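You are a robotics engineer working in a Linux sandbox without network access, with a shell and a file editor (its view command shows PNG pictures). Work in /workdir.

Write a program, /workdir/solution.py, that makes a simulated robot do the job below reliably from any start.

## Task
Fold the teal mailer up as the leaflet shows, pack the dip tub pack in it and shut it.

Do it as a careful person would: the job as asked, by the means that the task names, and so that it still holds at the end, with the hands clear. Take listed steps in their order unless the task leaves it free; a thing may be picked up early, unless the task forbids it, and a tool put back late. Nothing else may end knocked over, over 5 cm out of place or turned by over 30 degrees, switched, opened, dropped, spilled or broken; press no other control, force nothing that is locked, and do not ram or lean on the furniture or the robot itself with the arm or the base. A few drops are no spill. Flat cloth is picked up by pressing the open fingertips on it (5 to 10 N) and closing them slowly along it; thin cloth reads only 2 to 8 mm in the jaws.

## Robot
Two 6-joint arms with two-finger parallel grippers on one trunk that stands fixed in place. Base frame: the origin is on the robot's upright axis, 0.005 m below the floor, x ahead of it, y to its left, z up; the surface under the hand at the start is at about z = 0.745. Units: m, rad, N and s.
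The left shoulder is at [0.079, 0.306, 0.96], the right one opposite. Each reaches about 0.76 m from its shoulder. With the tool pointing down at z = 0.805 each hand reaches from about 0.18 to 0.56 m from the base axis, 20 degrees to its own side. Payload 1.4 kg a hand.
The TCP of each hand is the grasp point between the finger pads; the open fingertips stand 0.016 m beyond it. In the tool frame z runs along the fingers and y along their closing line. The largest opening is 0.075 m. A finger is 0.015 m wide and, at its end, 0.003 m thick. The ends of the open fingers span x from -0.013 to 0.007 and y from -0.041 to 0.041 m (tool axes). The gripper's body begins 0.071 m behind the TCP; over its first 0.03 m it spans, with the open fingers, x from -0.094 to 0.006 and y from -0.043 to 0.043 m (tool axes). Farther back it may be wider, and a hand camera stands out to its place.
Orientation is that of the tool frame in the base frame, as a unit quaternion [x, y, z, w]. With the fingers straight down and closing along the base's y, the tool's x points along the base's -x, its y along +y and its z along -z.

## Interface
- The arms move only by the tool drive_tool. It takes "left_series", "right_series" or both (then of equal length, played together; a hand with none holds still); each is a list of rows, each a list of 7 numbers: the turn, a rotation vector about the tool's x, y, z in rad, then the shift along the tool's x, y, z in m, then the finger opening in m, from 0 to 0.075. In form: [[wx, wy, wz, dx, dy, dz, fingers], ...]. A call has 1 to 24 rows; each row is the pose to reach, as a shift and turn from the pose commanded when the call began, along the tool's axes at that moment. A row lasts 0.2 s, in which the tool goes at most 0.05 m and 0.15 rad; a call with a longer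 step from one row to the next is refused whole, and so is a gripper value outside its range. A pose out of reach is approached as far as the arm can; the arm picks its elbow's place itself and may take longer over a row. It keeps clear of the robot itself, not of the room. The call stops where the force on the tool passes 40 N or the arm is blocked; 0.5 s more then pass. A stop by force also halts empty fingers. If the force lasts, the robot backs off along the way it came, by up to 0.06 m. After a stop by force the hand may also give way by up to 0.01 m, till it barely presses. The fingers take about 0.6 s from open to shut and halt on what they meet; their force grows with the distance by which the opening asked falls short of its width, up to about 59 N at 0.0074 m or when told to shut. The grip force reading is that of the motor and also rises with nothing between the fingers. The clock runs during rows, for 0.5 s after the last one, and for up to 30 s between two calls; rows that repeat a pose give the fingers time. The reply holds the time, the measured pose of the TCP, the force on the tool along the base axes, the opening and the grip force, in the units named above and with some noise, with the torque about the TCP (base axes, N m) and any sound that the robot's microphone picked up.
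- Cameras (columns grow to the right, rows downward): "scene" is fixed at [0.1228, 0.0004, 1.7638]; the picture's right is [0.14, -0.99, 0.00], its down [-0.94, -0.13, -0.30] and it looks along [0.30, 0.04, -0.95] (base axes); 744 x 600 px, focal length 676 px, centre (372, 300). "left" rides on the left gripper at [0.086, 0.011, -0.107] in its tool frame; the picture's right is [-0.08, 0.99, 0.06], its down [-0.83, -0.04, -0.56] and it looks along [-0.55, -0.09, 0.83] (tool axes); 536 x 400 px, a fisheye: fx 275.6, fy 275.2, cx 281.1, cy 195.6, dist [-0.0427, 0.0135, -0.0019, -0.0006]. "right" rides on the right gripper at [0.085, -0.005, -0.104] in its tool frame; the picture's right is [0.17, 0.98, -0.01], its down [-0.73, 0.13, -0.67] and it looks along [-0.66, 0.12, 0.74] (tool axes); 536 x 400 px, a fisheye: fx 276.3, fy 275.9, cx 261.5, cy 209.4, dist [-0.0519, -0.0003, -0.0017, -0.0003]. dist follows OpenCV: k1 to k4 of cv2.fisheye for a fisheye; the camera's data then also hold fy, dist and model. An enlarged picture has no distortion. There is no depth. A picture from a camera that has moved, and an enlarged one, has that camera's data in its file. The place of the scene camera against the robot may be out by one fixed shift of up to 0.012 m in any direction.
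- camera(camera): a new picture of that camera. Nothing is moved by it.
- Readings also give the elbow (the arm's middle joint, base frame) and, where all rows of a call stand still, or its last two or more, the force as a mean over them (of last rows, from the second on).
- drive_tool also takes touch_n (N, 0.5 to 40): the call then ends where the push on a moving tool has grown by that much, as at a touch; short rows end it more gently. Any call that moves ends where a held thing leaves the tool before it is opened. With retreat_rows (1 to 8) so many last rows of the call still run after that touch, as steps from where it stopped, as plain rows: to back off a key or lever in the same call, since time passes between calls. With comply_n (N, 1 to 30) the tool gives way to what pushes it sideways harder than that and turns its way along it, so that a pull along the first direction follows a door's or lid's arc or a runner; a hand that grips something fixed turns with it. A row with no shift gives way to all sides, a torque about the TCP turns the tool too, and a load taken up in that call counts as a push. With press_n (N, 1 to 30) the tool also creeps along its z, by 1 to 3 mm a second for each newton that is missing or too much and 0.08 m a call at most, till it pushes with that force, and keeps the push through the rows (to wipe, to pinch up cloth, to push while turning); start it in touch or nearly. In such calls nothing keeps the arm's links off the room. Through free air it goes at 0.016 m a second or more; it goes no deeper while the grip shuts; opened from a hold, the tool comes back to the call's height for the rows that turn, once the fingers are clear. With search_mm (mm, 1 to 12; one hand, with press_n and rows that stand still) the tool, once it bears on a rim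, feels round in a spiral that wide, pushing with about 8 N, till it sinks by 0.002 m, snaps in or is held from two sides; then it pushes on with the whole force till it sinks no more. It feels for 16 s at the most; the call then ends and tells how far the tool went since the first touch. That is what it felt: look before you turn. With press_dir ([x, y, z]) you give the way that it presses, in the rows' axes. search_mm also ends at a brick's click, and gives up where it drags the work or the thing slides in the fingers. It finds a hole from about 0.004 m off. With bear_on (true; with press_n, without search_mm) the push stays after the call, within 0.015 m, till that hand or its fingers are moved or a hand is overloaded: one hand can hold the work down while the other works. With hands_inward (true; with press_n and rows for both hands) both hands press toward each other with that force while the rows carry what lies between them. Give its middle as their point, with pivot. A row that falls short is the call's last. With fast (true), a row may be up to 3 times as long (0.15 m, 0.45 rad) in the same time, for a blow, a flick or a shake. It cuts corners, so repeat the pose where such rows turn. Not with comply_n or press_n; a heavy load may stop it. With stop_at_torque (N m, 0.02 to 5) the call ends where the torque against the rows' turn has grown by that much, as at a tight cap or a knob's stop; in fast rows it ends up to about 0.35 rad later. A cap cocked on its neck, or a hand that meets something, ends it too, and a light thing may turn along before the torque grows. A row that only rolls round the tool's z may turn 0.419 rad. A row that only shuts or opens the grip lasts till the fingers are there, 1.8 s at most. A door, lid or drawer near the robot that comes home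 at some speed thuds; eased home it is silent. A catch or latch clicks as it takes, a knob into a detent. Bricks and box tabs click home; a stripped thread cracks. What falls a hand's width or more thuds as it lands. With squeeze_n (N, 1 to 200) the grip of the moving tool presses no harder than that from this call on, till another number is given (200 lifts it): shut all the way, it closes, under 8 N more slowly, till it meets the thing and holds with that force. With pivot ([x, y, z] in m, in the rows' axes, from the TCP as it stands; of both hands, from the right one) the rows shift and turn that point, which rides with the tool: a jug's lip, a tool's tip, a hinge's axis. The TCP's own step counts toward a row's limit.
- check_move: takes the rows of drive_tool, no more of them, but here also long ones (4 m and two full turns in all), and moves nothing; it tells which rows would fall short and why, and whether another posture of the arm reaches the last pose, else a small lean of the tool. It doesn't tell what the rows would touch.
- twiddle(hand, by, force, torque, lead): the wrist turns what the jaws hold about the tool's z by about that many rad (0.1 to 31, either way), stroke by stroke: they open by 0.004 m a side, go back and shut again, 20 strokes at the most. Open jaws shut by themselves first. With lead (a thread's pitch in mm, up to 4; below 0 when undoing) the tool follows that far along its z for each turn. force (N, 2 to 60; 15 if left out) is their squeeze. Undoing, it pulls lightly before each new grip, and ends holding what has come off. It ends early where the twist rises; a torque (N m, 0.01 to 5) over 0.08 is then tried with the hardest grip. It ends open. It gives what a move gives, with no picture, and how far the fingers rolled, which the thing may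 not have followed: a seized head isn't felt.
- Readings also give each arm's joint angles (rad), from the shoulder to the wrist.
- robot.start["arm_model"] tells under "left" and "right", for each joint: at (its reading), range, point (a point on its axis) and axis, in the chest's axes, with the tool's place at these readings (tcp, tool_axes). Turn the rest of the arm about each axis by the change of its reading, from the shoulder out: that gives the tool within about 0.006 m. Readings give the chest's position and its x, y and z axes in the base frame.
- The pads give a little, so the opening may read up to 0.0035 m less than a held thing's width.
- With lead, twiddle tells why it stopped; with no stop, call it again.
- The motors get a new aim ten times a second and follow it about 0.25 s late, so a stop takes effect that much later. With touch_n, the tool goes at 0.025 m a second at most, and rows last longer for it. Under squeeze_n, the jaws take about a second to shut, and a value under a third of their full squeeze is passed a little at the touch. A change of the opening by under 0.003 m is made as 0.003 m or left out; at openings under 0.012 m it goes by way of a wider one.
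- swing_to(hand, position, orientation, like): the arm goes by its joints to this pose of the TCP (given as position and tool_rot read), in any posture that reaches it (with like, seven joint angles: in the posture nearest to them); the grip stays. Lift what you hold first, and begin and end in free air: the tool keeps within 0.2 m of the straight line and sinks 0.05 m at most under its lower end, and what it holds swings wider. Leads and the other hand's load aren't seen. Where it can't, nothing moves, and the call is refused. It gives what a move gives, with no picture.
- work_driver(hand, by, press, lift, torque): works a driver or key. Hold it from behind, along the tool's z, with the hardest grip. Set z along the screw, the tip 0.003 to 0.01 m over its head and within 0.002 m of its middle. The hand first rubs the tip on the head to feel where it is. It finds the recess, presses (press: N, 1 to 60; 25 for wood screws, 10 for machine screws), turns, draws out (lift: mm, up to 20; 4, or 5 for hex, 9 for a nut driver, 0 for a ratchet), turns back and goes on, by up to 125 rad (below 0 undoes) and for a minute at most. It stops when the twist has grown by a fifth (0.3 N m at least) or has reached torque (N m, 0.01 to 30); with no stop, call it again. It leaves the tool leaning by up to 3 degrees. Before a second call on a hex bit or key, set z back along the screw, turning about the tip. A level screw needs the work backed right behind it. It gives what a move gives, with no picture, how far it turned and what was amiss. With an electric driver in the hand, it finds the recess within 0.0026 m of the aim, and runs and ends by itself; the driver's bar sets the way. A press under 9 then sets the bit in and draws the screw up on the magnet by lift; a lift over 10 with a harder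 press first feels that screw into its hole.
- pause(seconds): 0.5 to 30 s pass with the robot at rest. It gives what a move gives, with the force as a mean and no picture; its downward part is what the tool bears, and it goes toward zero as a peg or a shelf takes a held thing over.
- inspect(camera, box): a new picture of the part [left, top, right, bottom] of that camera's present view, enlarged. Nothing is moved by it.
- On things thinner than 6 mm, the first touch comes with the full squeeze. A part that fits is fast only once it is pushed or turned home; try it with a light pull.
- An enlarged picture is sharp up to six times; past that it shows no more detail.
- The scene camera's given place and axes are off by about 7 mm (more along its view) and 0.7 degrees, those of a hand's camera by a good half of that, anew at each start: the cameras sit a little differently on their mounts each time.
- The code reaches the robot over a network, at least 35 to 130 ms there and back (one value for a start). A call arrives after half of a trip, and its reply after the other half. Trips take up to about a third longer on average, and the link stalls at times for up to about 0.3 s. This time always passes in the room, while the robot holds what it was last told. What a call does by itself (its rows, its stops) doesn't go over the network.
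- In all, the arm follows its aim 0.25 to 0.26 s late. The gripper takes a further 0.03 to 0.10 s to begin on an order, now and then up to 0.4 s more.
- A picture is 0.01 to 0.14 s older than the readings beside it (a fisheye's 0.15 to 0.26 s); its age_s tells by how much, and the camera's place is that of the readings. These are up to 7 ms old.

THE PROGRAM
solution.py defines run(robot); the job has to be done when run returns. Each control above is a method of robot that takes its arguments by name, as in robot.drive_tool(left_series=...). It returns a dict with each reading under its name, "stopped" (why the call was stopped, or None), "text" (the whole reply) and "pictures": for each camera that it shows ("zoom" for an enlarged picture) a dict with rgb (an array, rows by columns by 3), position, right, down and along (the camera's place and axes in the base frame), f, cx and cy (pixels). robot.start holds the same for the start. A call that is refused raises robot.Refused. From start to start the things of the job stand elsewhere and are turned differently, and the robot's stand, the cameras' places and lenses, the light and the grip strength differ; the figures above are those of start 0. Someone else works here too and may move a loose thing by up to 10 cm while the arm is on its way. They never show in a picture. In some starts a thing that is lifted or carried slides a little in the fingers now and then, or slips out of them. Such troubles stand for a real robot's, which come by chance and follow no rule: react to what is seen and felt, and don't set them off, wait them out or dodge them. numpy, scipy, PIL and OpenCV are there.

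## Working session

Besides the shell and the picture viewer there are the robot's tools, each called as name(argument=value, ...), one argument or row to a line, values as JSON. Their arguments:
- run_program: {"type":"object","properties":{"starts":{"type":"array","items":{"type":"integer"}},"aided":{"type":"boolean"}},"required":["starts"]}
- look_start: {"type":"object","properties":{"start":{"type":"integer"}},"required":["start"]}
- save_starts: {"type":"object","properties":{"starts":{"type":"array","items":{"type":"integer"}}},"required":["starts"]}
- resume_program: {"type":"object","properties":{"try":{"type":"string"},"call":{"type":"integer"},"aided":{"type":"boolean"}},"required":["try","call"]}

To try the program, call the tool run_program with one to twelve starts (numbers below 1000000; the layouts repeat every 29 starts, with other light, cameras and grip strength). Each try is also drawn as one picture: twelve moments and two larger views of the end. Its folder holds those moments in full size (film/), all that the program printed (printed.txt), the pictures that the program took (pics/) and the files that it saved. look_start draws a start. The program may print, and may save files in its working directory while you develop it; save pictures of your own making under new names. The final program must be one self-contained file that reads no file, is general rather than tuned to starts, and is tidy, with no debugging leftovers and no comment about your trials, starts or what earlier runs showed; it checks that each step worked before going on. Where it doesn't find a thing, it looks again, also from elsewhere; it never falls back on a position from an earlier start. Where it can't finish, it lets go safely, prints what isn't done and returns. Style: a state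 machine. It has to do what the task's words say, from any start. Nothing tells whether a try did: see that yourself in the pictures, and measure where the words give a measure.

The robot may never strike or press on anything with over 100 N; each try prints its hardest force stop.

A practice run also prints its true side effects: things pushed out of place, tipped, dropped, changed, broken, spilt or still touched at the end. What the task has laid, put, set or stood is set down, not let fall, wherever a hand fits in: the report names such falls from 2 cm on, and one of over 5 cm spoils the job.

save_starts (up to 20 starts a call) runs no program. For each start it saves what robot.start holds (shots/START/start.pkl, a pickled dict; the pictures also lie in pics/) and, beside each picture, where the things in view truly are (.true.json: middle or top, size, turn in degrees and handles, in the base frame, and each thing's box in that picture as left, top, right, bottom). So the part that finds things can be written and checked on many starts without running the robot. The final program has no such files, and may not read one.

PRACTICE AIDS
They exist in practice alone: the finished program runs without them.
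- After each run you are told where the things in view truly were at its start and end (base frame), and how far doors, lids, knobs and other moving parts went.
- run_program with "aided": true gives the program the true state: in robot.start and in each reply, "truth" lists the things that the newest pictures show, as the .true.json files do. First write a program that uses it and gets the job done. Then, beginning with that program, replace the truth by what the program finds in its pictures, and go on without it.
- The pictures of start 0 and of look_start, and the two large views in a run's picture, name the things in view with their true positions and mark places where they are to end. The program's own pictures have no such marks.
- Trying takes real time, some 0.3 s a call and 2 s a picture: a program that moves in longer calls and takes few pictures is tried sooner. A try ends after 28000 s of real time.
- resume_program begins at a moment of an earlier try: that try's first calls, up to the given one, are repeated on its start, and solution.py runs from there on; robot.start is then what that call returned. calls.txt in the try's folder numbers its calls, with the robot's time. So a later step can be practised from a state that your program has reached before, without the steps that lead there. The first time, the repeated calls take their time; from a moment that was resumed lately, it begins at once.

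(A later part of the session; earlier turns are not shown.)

View /workdir/view/a.jpg

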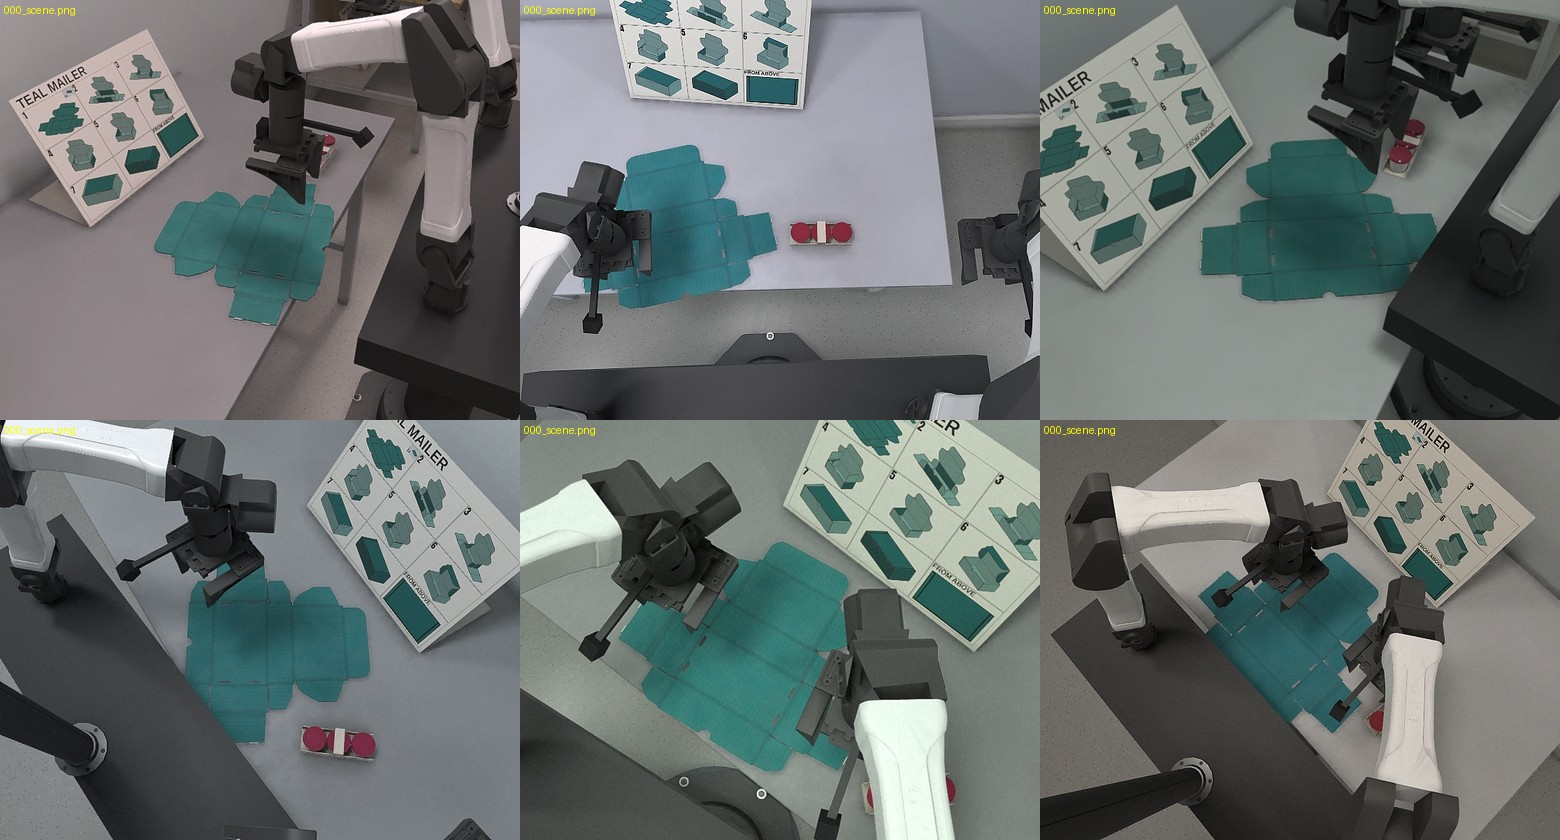

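```bash
cd /workdir && ls && ls src dev t && wc -l src/* dev/steps.py && cat src/a_base.py src/b_arm.py
```

```text
dev
old
pics
runs
shots
solution.py
src
start0
t
view
dev:
arm.py
base.py
cam.py
dry.py
e13.py
e14.py
e15.py
e16.py
e17.py
e18.py
e19.py
e20.py
exp.py
flatfit.py
kin.py
lib.py
mk.sh
model.py
mont.py
ortho.py
reach.py
steps.py
t1.py
t2.py
t3.py
t4.py
t5.py
t6.py
t7.py
t8.py

src:
a_base.py
b_arm.py
c_model.py
d_see.py

t:
load.py
t1.py
t2.py
t3.py
t4.py
t5.py
t6.py
   63 src/a_base.py
  282 src/b_arm.py
  113 src/c_model.py
  220 src/d_see.py
  211 dev/steps.py
  889 total
import re
from collections import namedtuple
from functools import lru_cache

import cv2
import numpy as np
from scipy.optimize import least_squares
from scipy.spatial.transform import Rotation

SIDES = ('left', 'right')
OTHER = {'left': 'right', 'right': 'left'}
SIGN = {'left': -1, 'right': 1}
UP = np.array([0.0, 0.0, 1.0])


def vec(*values):
    return np.array(values, float)


def unit(v):
    return np.asarray(v, float) / (np.linalg.norm(v) + 1e-12)


def dots(a, b):
    return np.sum(a * b, axis=-1)


def skew(a):
    return np.array([[0, -a[2], a[1]], [a[2], 0, -a[0]], [-a[1], a[0], 0]])


def exp_rot(v):
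    angle = np.linalg.norm(v) + 1e-12
    K = skew(np.asarray(v) / angle)
    return np.eye(3) + np.sin(angle) * K + (1 - np.cos(angle)) * K @ K


def log_rot(R):
    return Rotation.from_matrix(R).as_rotvec()


def rot_x(degrees):
    return exp_rot([np.radians(degrees), 0, 0])


def rot_y(degrees):
    return exp_rot([0, np.radians(degrees), 0])


def rot_z(degrees):
    return exp_rot([0, 0, np.radians(degrees)])


def tool_axes(z, x):
    z = unit(z)
    x = unit(np.asarray(x, float) - z * np.dot(x, z))
    return np.column_stack([x, np.cross(z, x), z])


def aim(heading, dip, roll=0):
    """A tool that points inward (-x), turned toward +y by heading and down by dip; roll lifts its camera."""
    level = tool_axes([-1, 0, 0], [0, -1, 0])
    return rot_z(-heading) @ rot_y(-dip) @ rot_x(-roll) @ level

TIP = vec(0, 0, 16)
STIFFNESS = vec(80, 80, 80, 10, 10, 10) * 1000
DROOP = vec(0, -2.5, -2.5, 0, -1, -1.5) / 1000
HULL = vec([-94, 20, -60], [-94, -20, -60], [88, 0, -124], [-94, 45, -116], [-94, -45, -116],
           [6, 45, -87], [6, -45, -87], [6, 45, -116], [6, -45, -116], [-44, 0, -186])
OVER_TABLE = vec(12, 12, 40, 12, 12, 12, 12, 12, 12, 47, 47, 47, 47)
SHELF_EDGE = vec(148, 0, 832)
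OFF_BODY = vec(*[49] * 9, *[66] * 4, *[80] * 10)
CARRIED_BY = np.vstack([np.ones((len(HULL), 6)), np.tri(6, k=-1)[3:]])
EXACT, IN_PLANE, LOOSE = vec(600, 600, 600), vec(600, 10, 600), vec(10, 10, 10)
EASY_POSTURE = {'right': vec(0.6, 0.8, 1.3, 0.8, 1.57, 0), 'left': vec(0.6, 0.8, 1.3, 0.8, 1.57, 0)}

Goal = namedtuple('Goal', 'point axes gap force at firm', defaults=(None, None, None, np.zeros(3), None, None))


class Trouble(Exception):
    """A step did not go as planned."""


class Frame:
    """A place to describe motions from. Its axes may be mirrored, so that one description serves both hands."""

    def __init__(self, origin, axes):
        self.origin, self.axes = np.array(origin, float), np.array(axes, float)

    def world(self, point):
        return self.origin + np.asarray(point, float) @ self.axes.T

    def local(self, point):
        return (point - self.origin) @ self.axes

    def __call__(self, point=None, axes=None, gap=None, force=(0, 0, 0), at=None, firm=None):
        if axes is not None:
            axes = tool_axes(self.axes @ axes[:, 2], self.axes @ axes[:, 0])
        if point is not None:
            point = self.world(point)
            at = np.zeros(3) if at is None else at * vec(1, np.sign(np.linalg.det(self.axes)), 1)
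        return Goal(point, axes, gap, self.axes @ force, at, firm)


class Arm:
    def __init__(self, start, side):
        model, self.side = start['arm_model'][side], side
        chest, turn = vec(*start['chest position']) * 1000, np.array(start['chest axes']).T
        joints = {key: np.delete(model[key], 2, 0) for key in ('at', 'range', 'point', 'axis')}
        self.zero = joints['at']
        self.low, self.high = joints['range'].T
        self.low[1] = max(self.low[1], -0.25)
        self.points = joints['point'] * 1000 @ turn.T + chest
        self.axes = np.array([unit(turn @ axis) for axis in joints['axis']])
        self.tool = Rotation.from_matrix(turn @ np.array(model['tool_axes']).T).as_matrix()
        self.tip = turn @ model['tcp'] * 1000 + chest + self.tool @ TIP
        self.offset, self.caution = np.zeros(6), 0

    def chain(self, q):
        R, shift, points, axes = np.eye(3), np.zeros(3), np.zeros((6, 3)), np.zeros((6, 3))
        for i in range(6):
            points[i], axes[i] = R @ self.points[i] + shift, R @ self.axes[i]
            R = R @ exp_rot(self.axes[i] * (q[i] - self.zero[i]))
            shift = points[i] - R @ self.points[i]
        return R @ self.tip + shift, R @ self.tool, points, axes

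    def pose(self, q=None):
        return self.chain(self.q + self.offset if q is None else q)[:2]

    def levers(self, q):
        tip, _, points, axes = self.chain(q)
        return np.cross(axes, tip - points)

    def read(self, reply):
        self.q = np.delete(reply[self.side + '_joint angles'], 2)
        self.gap = reply[self.side + '_grip_width'] * 1000

    def restart(self, command):
        self.command, self.way = command, np.sign(command - self.q)
        self.goal = Goal(*self.pose(), self.gap, np.zeros(3), np.zeros(3), LOOSE)
        self.row = self.q, self.gap, np.zeros(3)

    def misfit(self, q, goal):
        """How far a posture is from the goal, and how deep in the table, the robot's shelf and the joints' ends."""
        tip, R, points, axes = self.chain(q)
        point = tip + R @ goal.at
        hull = np.vstack([tip + HULL @ R.T, points[3:]])
        moves = np.cross(axes, hull[:, None] - points) * CARRIED_BY[..., None]
        low = np.minimum(hull[:, 2] - self.table - OVER_TABLE, 0)
        aimed = hull + (np.cross(axes, tip - points) @ goal.force / STIFFNESS - self.offset) @ moves
        away = np.vstack([np.maximum(aimed - SHELF_EDGE, 0) * [1, 0, 1], aimed[:len(HULL)] - self.points[1]])
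        distance = np.linalg.norm(away, axis=1) + 1e-9
        near = np.minimum(distance - OFF_BODY - self.caution, 0)
        past = q - np.clip(q, self.low + self.offset + 0.09, self.high + self.offset - 0.09)
        errors = np.r_[3 * (point - goal.point), goal.firm * log_rot(goal.axes.T @ R), low, near, 300 * past]
        half = goal.axes @ exp_rot(errors[3:6] / goal.firm / 2)
        slopes = np.vstack([3 * np.cross(axes, point - points).T, goal.firm[:, None] * (axes @ half).T,
                            moves[..., 2] * (low < 0)[:, None],
                            np.einsum('ijk,ik->ij', np.vstack([moves, moves[:len(HULL)]]), away)
                             * ((near < 0) / distance)[:, None],
                            np.diag(300 * (past != 0))])
        return errors, slopes

    def solve(self, goal, q):
        """The true joint angles that meet a goal best, and what they leave unmet (mm)."""
        errors, slopes = self.misfit(q, goal)
        damping = 30.0
        for _ in range(150):
            step = -np.linalg.solve(slopes.T @ slopes + damping * np.eye(6), slopes.T @ errors)
            if np.abs(step).max() < 1e-4:
                break
            trial = q + step * min(1, 0.3 / np.abs(step).max())
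            e, s = self.misfit(trial, goal)
            trial = trial - np.linalg.solve(s.T @ s + 3000 * np.eye(6), s.T @ e)
            e, s = self.misfit(trial, goal)
            if e @ e < errors @ errors:
                q, errors, slopes, damping = trial, e, s, damping / 3
            else:
                damping = damping * 5 + 30
        return q, np.linalg.norm(errors * np.r_[np.ones(3), goal.firm > 100, np.ones(len(errors) - 6)])

    def slack(self, q):
        return vec(5, 11 + 16 * max(0, np.sin(q[1])), 12, 12, 13, 10) / 1000

    def push(self):
        """The force that the fingertips exert, from how far the joints trail their command."""
        band = self.slack(self.q)
        lag = (self.command - self.q - DROOP) / band - self.way
        return np.linalg.lstsq(self.levers(self.q) / (STIFFNESS * band)[:, None], lag, rcond=None)[0]

    def lag(self):
        tip, R = self.pose()
        return self.goal.point - tip - R @ self.goal.at

    def force_for(self, shift):
        levers = self.levers(self.q)
        return np.linalg.solve(levers.T / STIFFNESS @ levers + np.eye(3) / 2, shift)

    def plan(self, goals, step, by_joints=False):
        """Rows of (joint readings, gap, force) through the goals, and the last goal as it will be met."""
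        last, q, rows = self.goal, self.q + self.offset, []
        for goal in goals:
            if goal.axes is not None and goal.firm is None:
                goal = goal._replace(firm=LOOSE)
            goal = wanted = Goal(*[old if new is None else new for old, new in zip(last, goal)])
            begin = q
            end, unmet = self.solve(goal, EASY_POSTURE[self.side] if by_joints else q)
            if unmet > 6:
                raise Trouble(f'the {self.side} hand cannot reach {goal.point.round()}' + f' {end} {unmet:.0f}')
            goal = goal._replace(axes=self.pose(end)[1])
            note(self, wanted, goal, end)
            turn = log_rot(last.axes.T @ goal.axes)
            swing = np.abs(end - begin)
            count = max(1, np.linalg.norm(goal.point - last.point) / step, np.linalg.norm(turn) / 0.1,
                        np.linalg.norm(goal.force - last.force) / 2.5, abs(goal.gap - last.gap) / 20,
                        by_joints * max(swing[:3].sum() / 0.07, swing.sum() / 0.13))
            for t in np.linspace(0, 1, int(np.ceil(count)) + 1)[1:]:
                between = Goal(*[a + (b - a) * t for a, b in zip(last, goal)])
                between = between._replace(axes=last.axes @ exp_rot(turn * t), firm=np.minimum(last.firm, goal.firm))
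                q = begin + (end - begin) * t if by_joints or t == 1 else self.solve(between, q)[0]
                rows.append((q - self.offset, between.gap, between.force))
            last = goal
        return rows, last

    def commands(self, rows, q):
        """Joint commands that lead the soft, sticking joints along the rows, in steps that the robot accepts."""
        last, way, commands = self.command, self.way, []
        for row in rows:
            wanted, gap, force = row
            change = wanted - q
            moves = (np.abs(change) > 0.002) | (change * way > 0)
            way, q = np.where(moves, np.sign(change), way), np.where(moves, wanted, q)
            command = wanted + DROOP + way * self.slack(q) + self.levers(wanted) @ force / STIFFNESS
            command = np.clip(command, self.low + 0.01, self.high - 0.01)
            (p0, R0), (p1, R1) = self.pose(last), self.pose(command)
            count = int(max(np.linalg.norm(p1 - p0) / 45, np.linalg.norm(log_rot(R0.T @ R1)) / 0.14)) + 1
            commands += [(last + (command - last) * (i + 1) / count, gap, way, row) for i in range(count)]
            last = command
        return commands

    def series(self, commands):
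        """The commands as rows for drive_tool."""
        p0, R0 = self.pose(self.command)
        rows = []
        for q, gap, *_ in commands:
            p, R = self.pose(q)
            shift = R0.T @ (p - R @ TIP - p0) + TIP
            rows.append(np.r_[log_rot(R0.T @ R), shift / 1000, np.clip(gap, 0, 75) / 1000].tolist())
        return rows


class Hands:
    def __init__(self, robot, start):
        self.robot = robot
        self.arms = {side: Arm(start, side) for side in SIDES}
        self.take(robot.start)
        for arm in self.arms.values():
            arm.restart(arm.q)

    def take(self, reply):
        self.reply = reply
        for arm in self.arms.values():
            arm.read(reply)
        heard(self, reply)

    def series(self, commands, numbers):
        return {side + '_series': self.arms[side].series([rows[min(i, len(rows) - 1)] for i in numbers])
                for side, rows in commands.items()}

    def go(self, goals, step=30, by_joints=False, **options):
        """Move one hand or both through their goals, step mm a row."""
        for caution in (0, 8, 16, 28):
            for side in goals:
                self.arms[side].caution = caution
            plans = {side: self.arms[side].plan(path, step, by_joints) for side, path in goals.items()}
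            commands = {side: self.arms[side].commands(rows, self.arms[side].q) for side, (rows, _) in plans.items()}
            count = max(map(len, commands.values())) + 1
            samples = np.linspace(0, count - 1, min(count, 24)).round().astype(int)
            text = self.robot.check_move(**self.series(commands, samples))['text']
            if 'short' not in text:
                break
            print('  CHECK', caution, text[:6] + text[text.find('('):][:80])
        else:
            raise Trouble('the robot is in its own way')
        while count:
            self.take(self.robot.drive_tool(**self.series(commands, range(min(count, 24))), **options))
            stop = self.reply['stopped']
            done = int(re.search(r'row (\d+)|$', stop)[1] or 24) if stop else 24
            count = max(0, count - done)
            for side, rows in commands.items():
                arm = self.arms[side]
                arm.command, _, arm.way, arm.row = rows[:done][-1]
                commands[side] = rows[done:] or rows[-1:]
            if stop and 'left the tool' not in stop:
                for arm in self.arms.values():
                    arm.restart(arm.q)
                raise Trouble('a move was ' + stop)
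            if stop:
                print('  STOP', stop[:60])
                for side, arm in self.arms.items():
                    arm.command = arm.q
                    commands[side] = arm.commands([row for *_, row in commands.get(side, [[arm.row]])], arm.row[0])
                count = max(map(len, commands.values())) + 1
        for side, (_, goal) in plans.items():
            self.arms[side].goal = goal

    def move(self, side, *goals, **options):
        self.go({side: goals}, **options)

    def follow(self, side, goals, limit, **options):
        """Go through the goals one by one, adding up to limit newtons where the hand lags behind."""
        arm, extra = self.arms[side], np.zeros(3)
        for goal in goals:
            for _ in range(3):
                self.move(side, goal._replace(force=goal.force + extra), **options)
                lag = arm.lag()
                self.st(' .', side)
                extra += 0.7 * arm.force_for(lag)
                extra *= limit / max(limit, np.linalg.norm(extra))
                if np.linalg.norm(lag) < 5:
                    break

    def insist(self, side, limit, times=2):
        """Push on toward the goal with up to limit newtons."""
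        arm = self.arms[side]
        for _ in range(times):
            force = arm.push()
            self.move(side, Goal(force=force * min(1, limit / np.linalg.norm(force))))

    def settle(self, side):
        """Accept the place where the hand has come to rest as its goal."""
        arm = self.arms[side]
        tip, R = arm.pose()
        arm.goal = arm.goal._replace(point=tip + R @ arm.goal.at)
        return arm.goal.point

    def wait(self, seconds):
        self.take(self.robot.pause(seconds=seconds))

    def park(self, side):
        arm = self.arms[side]
        position, R = vec(200, -500 * SIGN[side], 980), tool_axes(-UP, [-0.6, SIGN[side], 0])
        self.take(self.robot.swing_to(hand=side, position=(position / 1000).tolist(),
                                      orientation=Rotation.from_matrix(R).as_quat().tolist()))
        arm.restart(arm.solve(Goal(position, R, at=-TIP, firm=EXACT), arm.q)[0])
```

```bash
cd /workdir && cat src/c_model.py src/d_see.py
```

```text
RIM = 6.6
PARTS = ('front ear', 'back ear', 'outer', 'rim', 'inner', 'wing')
PANELS = ['floor', 'front', 'back', 'lid', 'flap'] + [f'{side} {part}' for side in SIDES for part in PARTS]
PARENT = [0, 0, 0, 2, 3, 1, 2, 0, 7, 8, 3, 1, 2, 0, 13, 14, 3]
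USUAL_SIZE = vec(99, 54, 59)


def mirrored(outline, factors):
    return np.roll(np.array(outline, float)[::-1], 2, 0) * factors


def outlines(a, w, H):
    """The panels of a flat blank (x to the right, y to the lid) whose floor measures 2a by 2w and whose walls
    are H high. Each outline runs anticlockwise and begins with the panel's hinge."""
    top, far = w + H, 3 * w + H - 3
    wall, lid, flap = a - 3, a - 10.7, a - 15.7
    ear, wing, radius = w - 4.5, H - 9.7, 0.42 * (H - 6)
    rim, inner, end = a + H, a + H + RIM, a + 2 * H + RIM - 1.2
    arc = [vec(np.cos(t), np.sin(t)) for t in np.linspace(0, np.pi, 9)]
    corner = vec(flap - radius, far + H - 6 - radius) + radius * np.array(arc[:5])
    notch = vec(0, -top) + 11 * np.array(arc[::-2])
    back_ear = [(wall, top - 1.5), (wall, w + 3), (wall + ear - 4, w + 3), (wall + ear, w + 7),
                (wall + ear, w + 0.705 * H), (wall + ear / 2, top - 3.5)]
    taper = vec((0.45, 0.11), (0.7, 0.23), (1, 0.445)) * (wing, far - top) + (lid, top)
    middle = [[(-a, -w), (a, -w), (a, w), (-a, w)],
              [(wall, -w), (-wall, -w), (-wall, -top), *notch, (wall, -top)],
              [(-wall, w), (wall, w), (wall, top), (-wall, top)],
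              [(-lid, top), (lid, top), (lid, far), (-lid, far)],
              [(-flap, far), (flap, far), *corner, *corner[::-1] * (-1, 1)]]
    right = [mirrored(back_ear, (1, -1)), back_ear,
             [(a, w + 1.3), (a, -w - 1.3), (rim, -w - 1.3), (rim, w + 1.3)],
             [(rim, w - 2.7), (rim, 2.7 - w), (inner, 3 - w), (inner, w - 3)],
             [(inner, w - 3), (inner, 3 - w), (end, 5.8 - w), (end, w - 5.8)],
             [(lid, far - 7), (lid, top + 2.5), (lid + 0.15 * wing, top + 3.5), *taper, (lid + wing, far - 24.5)]]
    return [np.array(outline, float) for outline in middle + [mirrored(part, (-1, 1)) for part in right] + right]


@lru_cache(4)
def stencils(*size):
    """One image a panel, a pixel a millimetre, with the floor's middle at (300, 300)."""
    images = np.zeros((len(PANELS), 650, 650), np.uint8)
    for image, outline in zip(images, outlines(*size)):
        cv2.fillPoly(image, [np.int32(np.round(outline + 300))], 1)
    return images > 0


def edge_samples():
    """Points along the panels' edges: the panel, the mix of corners, the way outward and whether it is a fold."""
    shapes, samples = outlines(*USUAL_SIZE), []
    corners = np.split(np.eye(sum(map(len, shapes))), np.cumsum([len(shape) for shape in shapes]))
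    for panel, shape in enumerate(shapes):
        children = [np.float32(child) for child, parent in zip(shapes[1:], PARENT[1:]) if parent == panel]
        for i in range(len(shape)):
            along = shape[i] - shape[i - 1]
            outward, count = unit([along[1], -along[0], 0]), max(1, round(np.linalg.norm(along) / 6))
            for t in (np.arange(count) + 0.5) / count:
                beyond = shape[i] - t * along + outward[:2] / 2
                if all(cv2.pointPolygonTest(child, tuple(beyond), False) < 0 for child in children):
                    samples.append((panel, (1 - t) * corners[panel][i] + t * corners[panel][i - 1], outward, i == 1))
    return [np.array(column) for column in zip(*samples)]


EDGE_PANEL, EDGE_MIX, EDGE_OUTWARD, EDGE_IS_FOLD = edge_samples()


class Mailer:
    """The mailer's shape. Its values are the size (3), the table's height, the place of the back wall's
    hinge (x, y, yaw), its lift off the table (z, pitch, roll) and the angles of the hinges."""

    def __init__(self, values):
        self.size, table, (x, y, yaw, lift, pitch, roll) = values[:3], values[3], values[4:10]
        self.outlines = outlines(*self.size)
        R = rot_z(yaw) @ rot_y(-roll) @ rot_x(-pitch)
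        axes, origins = [R], [vec(x, y, table + 1.5 + lift) - R[:, 1] * self.size[1]]
        for outline, parent, angle in zip(self.outlines[1:], PARENT[1:], values[10:]):
            hinge, along = np.r_[outline[0], 0], unit(np.r_[outline[1] - outline[0], 0])
            axes.append(axes[parent] @ exp_rot(along * np.radians(angle)))
            origins.append(origins[parent] + (axes[parent] - axes[-1]) @ hinge)
        self.axes, self.origins = np.array(axes), np.array(origins)
        self.corners = [origin + outline @ R[:, :2].T for origin, outline, R in zip(origins, self.outlines, axes)]
        self.points = EDGE_MIX @ np.vstack(self.corners)

    def frame(self, side='right', panel='floor'):
        """The frame in which that panel lies as in the flat blank, with x toward that side."""
        i = PANELS.index(panel)
        return Frame(self.origins[i], self.axes[i] * (SIGN[side], 1, 1))

    def depths(self, eye, points):
        """How far behind each point the line of sight first meets a panel."""
        rays = (points - eye) @ self.axes
        eyes = (eye - self.origins)[:, None] @ self.axes
        reach = -eyes[..., 2] / (rays[..., 2] + 1e-9)
        hit = np.clip(eyes[..., :2] + reach[..., None] * rays[..., :2] + 300.5, 0, 649).astype(int)
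        meets = stencils(*self.size.round())[np.arange(len(PANELS))[:, None], hit[..., 1], hit[..., 0]] & (reach > 0)
        return (np.where(meets, reach, np.inf).min(0) - 1) * np.linalg.norm(points - eye, axis=1)

    def edges(self, eye, focal):
        """Where teal ends as seen from the eye: the points, the way out of the teal, and which of them show."""
        axes, distance = self.axes[EDGE_PANEL], np.linalg.norm(eye - self.points, axis=1)
        sight = (eye - self.points) / distance[:, None]
        outward = np.einsum('ijk,ik->ij', axes, EDGE_OUTWARD)
        face = axes[..., 2] * np.sign(dots(axes[..., 2], sight) + 1e-9)[:, None]
        cut = dots(outward, sight) * ~EDGE_IS_FOLD
        across = np.cross(np.cross(face, outward), sight)
        length = np.linalg.norm(across, axis=1) + 1e-9
        across *= (np.sign(dots(across, outward - np.sign(cut)[:, None] * face)) / length)[:, None]
        points = self.points + 1.5 * np.where(EDGE_IS_FOLD[:, None], across, face)
        outer = self.depths(eye, points + (3 + 3 * np.maximum(cut, 0))[:, None] * across)
        inner = self.depths(eye, points - 2 * across)
        bare = np.isinf(outer) | ((outer > -6) & (cut > 0.3) & (3 * cut * focal / distance > 2))
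        return points, across, bare & np.isfinite(inner) & (self.depths(eye, points) > -4) & (length > 0.3)


FINGERTIP = vec(5.2, 39, -0.8)
SHAPE = 9 + len(PANELS)
PLAY = vec(2.5, 1.5, 2, 4, 3.5, 4) / 1000
ON_TABLE = (0.2, 0.2, 0.2)
SPREADS = {'size': (6, 5, 5), 'table': (10,), 'place': (20, 20, 3), 'lift': ON_TABLE,
           **{hinge: (0.3,) for hinge in PANELS[1:]},
           'scene': (9, 9, 11, 0.008, 0.008, 0.008),
           **{side: (0.4, 0.4, 0.4, 0.005, 0.005, 0.005) for side in SIDES},
           **{side + ' joints': (0.02, 0.02, 0.025, 0.03, 0.03, 0.03) for side in SIDES},
           **{side + ' play': PLAY for side in SIDES}}
INDEX = dict(zip(SPREADS, np.split(np.arange(sum(map(len, SPREADS.values()))),
                                   np.cumsum([len(spread) for spread in SPREADS.values()]))))
FINGER_BALLS = vec((0, 2, -6, 7), (-6, 3, -18, 12), (-15, 4, -34, 19), (-22, 8, -62, 28), (-65, 6, -68, 26))
HAND_BALLS = vec((-44, 0, -108, 60), (-44, 0, -165, 42), (88, 0, -124, 21), (58, 0, -135, 13), (30, 0, -145, 13))


class View:
    """A picture, with the camera that took it and the arms as they stood."""

    def __init__(self, name, picture, arms, white):
        self.name, self.rgb, self.arms = name, picture['rgb'], arms
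        self.postures = {side: (arm.q, arm.gap) for side, arm in arms.items()}
        self.focal = vec(picture['f'], picture.get('fy', picture['f']))
        self.centre = vec(picture['cx'], picture['cy']) - 0.5
        self.fisheye = np.r_[1, picture['dist']][::-1] if picture.get('model') == 'fisheye' else None
        eye = vec(*picture['position']) * 1000
        axes = Rotation.from_matrix(np.column_stack([picture[k] for k in ('right', 'down', 'along')])).as_matrix()
        self.carrier = Frame(*arms[name].pose(arms[name].q)) if name in arms else Frame(eye, np.eye(3))
        self.mount = Frame(self.carrier.local(eye), self.carrier.axes.T @ axes)
        red, green, blue = cv2.split(cv2.GaussianBlur(np.float32(self.rgb / white), (0, 0), 0.7))
        self.teal = (green + blue - 2 * red) / (green + blue + 24) - 0.25
        self.red = red > 2 * green + 12

    def camera(self, values):
        """Where the camera truly is."""
        carrier, error = self.carrier, values[INDEX[self.name]]
        if self.name in self.arms:
            offset = values[INDEX[self.name + ' joints']] + values[INDEX[self.name + ' play']]
            carrier = Frame(*self.arms[self.name].pose(self.postures[self.name][0] + offset))
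        R = carrier.axes @ exp_rot(error[3:])
        return Frame(carrier.origin + R @ (self.mount.origin + error[:3]), R @ self.mount.axes)

    def bulge(self, angle):
        return np.polyval(self.fisheye, np.minimum(angle, 1.4) ** 2)

    def pixels(self, points):
        """The pixels of points given in the camera's own axes."""
        if self.fisheye is None:
            return points[..., :2] / np.maximum(points[..., 2:], 1e-3) * self.focal + self.centre
        r = np.hypot(points[..., 0], points[..., 1]) + 1e-12
        angle = np.arctan2(r, points[..., 2])
        return points[..., :2] * (angle * self.bulge(angle) / r)[..., None] * self.focal + self.centre

    def on_level(self, camera, pixels, z):
        """The points at height z that the pixels show."""
        flat = (pixels - self.centre) / self.focal
        r = np.linalg.norm(flat, axis=1) + 1e-12
        angle = np.arctan(r)
        for _ in range(0 if self.fisheye is None else 12):
            angle = r / self.bulge(angle)
        rays = np.c_[flat * (np.sin(angle) / r)[:, None], np.cos(angle)] @ camera.axes.T
        return camera.origin + rays * ((z - camera.origin[2]) / np.minimum(rays[:, 2], -0.01))[:, None]

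    def sample(self, image, pixels):
        return cv2.remap(image, np.float32(pixels), None, cv2.INTER_LINEAR, borderMode=cv2.BORDER_REPLICATE)

    def balls(self, values):
        """Balls (x, y, z, radius) that cover both arms."""
        balls = []
        for side, (q, gap) in self.postures.items():
            tip, R, joints, _ = self.arms[side].chain(q + values[INDEX[side + ' joints']])
            finger = FINGER_BALLS + (0, gap / 2, 0, 0)
            hand = np.vstack([finger, finger * (1, -1, 1, 1), HAND_BALLS[:2 if side == self.name else None]])
            links = np.vstack([np.linspace(joints[i], joints[i + 1], count) for i, count in enumerate((2, 7, 7, 2, 2))])
            balls += [np.c_[tip + hand[:, :3] @ R.T, hand[:, 3]], np.c_[links, np.full(len(links), 48)]]
        return np.vstack(balls)

    def sees(self, values, points):
        """Which points lie in the picture and are hidden neither by the arms nor by the robot's shelf."""
        camera, balls = self.camera(values), self.balls(values)
        local = camera.local(points)
        pixels, distance = self.pixels(local), np.linalg.norm(local, axis=1)
        centres = camera.local(balls[:, :3])
        along = local @ centres.T / distance[:, None]
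        hidden = (dots(centres, centres) - along ** 2 < balls[:, 3] ** 2) & (along > 0) & (along < distance[:, None])
        rise = (880 - points[:, 2]) / max(camera.origin[2] - self.arms['left'].table, 1)
        shelf = (self.name == 'scene') & (points[:, 0] + rise * (camera.origin[0] - points[:, 0]) < 165)
        framed = np.all((pixels > 4) & (pixels < vec(*self.rgb.shape[1::-1]) - 5), 1) & (local[:, 2] > 0.6 * distance)
        return framed & ~hidden.any(1) & ~shelf

    def edges(self, values, mailer):
        """The numbers, points and ways outward of the mailer's edge samples that this picture should show."""
        points, across, shown = mailer.edges(self.camera(values).origin, self.focal[0])
        numbers = np.flatnonzero(shown)[self.sees(values, points[shown])]
        return numbers, points[numbers], across[numbers]

    def misses(self, camera, points, across, reach):
        """How far outward of each point the nearest end of teal lies; infinite where there is none in reach."""
        if not len(points):
            return np.zeros(0)
        pixels = self.pixels(camera.local(points))
        way = self.pixels(camera.local(points + across)) - pixels
        steps = np.linspace(-1, 1, 61) * np.reshape(reach, (-1, 1))
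        teal = self.sample(self.teal, pixels[:, None] + steps[..., None] * way[:, None])
        before, after = teal[:, :-1], teal[:, 1:]
        ends = steps[:, :-1] + np.diff(steps) * before / np.maximum(before - after, 1e-6)
        ends = np.where((before > 0) & (after <= 0), ends, np.inf)
        return ends[np.arange(len(ends)), np.abs(ends).argmin(1)]

    def fingertip(self, image, tip):
        """The pixel at which the dark finger ends that should end at tip (tool axes)."""
        pixel, root = self.pixels(self.mount.local(vec(tip, tip + (-4, 2 * np.sign(tip[1]), -12))))
        along = unit(pixel - root)
        s, t = np.mgrid[-45:30:0.25, -40:40:0.25]
        grid = pixel + s[..., None] * along + t[..., None] * (-along[1], along[0])
        patch = self.sample(image, grid)
        dark = np.percentile(patch[:40], 10)
        level = dark + 0.35 * (np.percentile(patch[-100:], 20) - dark)
        for _ in range(2):
            labels = cv2.connectedComponents(np.uint8(patch < level))[1]
            finger = labels == np.bincount(labels[:40].ravel(), minlength=2)[1:].argmax() + 1
            end = finger & (s > s[finger].max() - 2.5)
            beside = (np.hypot(s - s[end].mean(), t - t[end].mean()) < 6) & ~finger
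            level = dark + 0.45 * (np.median(patch[beside]) - dark)
        return grid[end].mean(0)


def white_of(rgb):
    """The colour cast of a picture of the mostly grey room."""
    pixels = rgb[::4, ::4].reshape(-1, 3).astype(float)
    pixels = pixels[(pixels.min(1) > 40) & (pixels.min(1) > 0.55 * pixels.max(1))]
    return np.median(pixels / pixels.mean(1, keepdims=True), 0)


def mount_shift(views):
    """How far a hand's camera sits from its given place, from where its pictures show the open fingertips."""
    view, tips = views[0], FINGERTIP * vec((1, 1, 1), (1, -1, 1))
    image = cv2.GaussianBlur(np.float32(np.percentile([v.rgb[..., 1] for v in views], 75, axis=0)), (0, 0), 0.6)
    found = np.array([view.fingertip(image, tip) for tip in tips])
    return least_squares(lambda shift: (view.pixels(view.mount.local(tips - shift)) - found).ravel(), np.zeros(3)).x


class Belief:
    """A Gaussian estimate of the mailer's shape and of how far the cameras and the joints' readings are off."""

    def __init__(self):
        self.cov = np.diag(np.concatenate(list(SPREADS.values())) ** 2)
        self.values = np.zeros(len(self.cov))
        self.values[:4] = *USUAL_SIZE, 741

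    def __getitem__(self, name):
        return self.values[INDEX[name]].squeeze()[()]

    def expect(self, name, value, spread):
        i = INDEX[name]
        self.values[i], self.cov[i], self.cov[:, i] = value, 0, 0
        self.loosen(name, spread)

    def loosen(self, name, spread):
        self.cov[INDEX[name], INDEX[name]] += np.square(spread)

    def slopes(self, view, values, moves, points, across):
        """How each value moves edge points outward in a picture; moves tells that for the mailer's own."""
        camera, slopes = view.camera(values), np.zeros((len(points), len(values)))
        slopes[:, :SHAPE] = np.einsum('kij,ij->ik', moves, across)
        levers = np.cross(points - camera.origin, across)
        for i in np.concatenate([INDEX.get(view.name + part, []) for part in ('', ' joints', ' play')]).astype(int):
            moved = view.camera(values + 1e-4 * np.eye(len(values))[i])
            turn = (moved.axes @ camera.axes.T)[(2, 0, 1), (1, 2, 0)]
            slopes[:, i] = -(across @ (moved.origin - camera.origin) + levers @ turn) / 1e-4
        return slopes

    def fit(self, views):
        """The values and covariance that lay the mailer's edges on those of the pictures."""
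        values, known = self.values, np.linalg.inv(self.cov)
        for doubt in (2.5, 2.5, 2, 1.5, 1, 0.7, 0.45, 0.3, 0.15, 0.07, 0, 0):
            mailer = Mailer(values)
            moves = np.array([Mailer(values[:SHAPE] + 0.01 * row).points - mailer.points for row in np.eye(SHAPE)]) * 100
            weight, pull = known, known @ (self.values - values)
            for view in views:
                camera, (numbers, points, across) = view.camera(values), view.edges(values, mailer)
                slopes = self.slopes(view, values, moves[:, numbers], points, across)
                pixel = np.linalg.norm(points - camera.origin, axis=1) / view.focal[0]
                reach = 2.5 + pixel + doubt * np.sqrt(dots(slopes @ self.cov, slopes))
                misses = np.minimum(view.misses(camera, points, across, reach), reach)
                trust = slopes.T * ((1 - (misses / reach) ** 2) / (0.3 * reach + pixel)) ** 2
                weight, pull = weight + trust @ slopes, pull + trust @ misses
            values = values + np.linalg.solve(weight, pull)
        return values, np.linalg.inv(weight)

    def agreement(self, views, values):
        """For each panel, how many of its edge samples the pictures should show and how many they do."""
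        mailer, counts = Mailer(values), np.zeros((2, len(PANELS)))
        for view in views:
            numbers, points, across = view.edges(values, mailer)
            found = np.isfinite(view.misses(view.camera(values), points, across, 2))
            counts += [np.bincount(EDGE_PANEL[chosen], minlength=len(PANELS)) for chosen in (numbers, numbers[found])]
        return counts

    def search(self, view):
        """Find the mailer anywhere on the table in a picture from above."""
        cell, camera, level = 4, view.camera(self.values), self['table']
        grid = np.mgrid[0:1000:cell, -600:700:cell].transpose(1, 2, 0)
        points = np.c_[grid.reshape(-1, 2), np.full(grid.size // 2, level)]
        teal = view.sample(view.teal, view.pixels(camera.local(points)).reshape(grid.shape))
        votes = np.float32(np.where(teal > 0, 1, -1) * view.sees(self.values, points).reshape(teal.shape))
        for turns in (np.arange(-180, 180, 4), np.arange(-6, 7)):
            tries = []
            for turn in turns:
                values = self.values.copy()
                values[INDEX['place'][2]] += turn
                shadow = np.zeros((151, 151), np.float32)
                for corners in Mailer(values).corners:
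                    cast = corners + (corners - camera.origin) * (corners[:, 2:] - level) / (camera.origin - corners)[:, 2:]
                    cv2.fillPoly(shadow, [np.int32((cast[:, :2] - self['place'][:2])[:, ::-1] / cell + 75.5)], 1)
                scores = cv2.filter2D(votes, -1, shadow, borderType=cv2.BORDER_CONSTANT)
                tries.append((scores.max(), *points[scores.argmax(), :2], values[INDEX['place'][2]]))
            self.expect('place', max(tries)[1:], (15, 15, 3))
```

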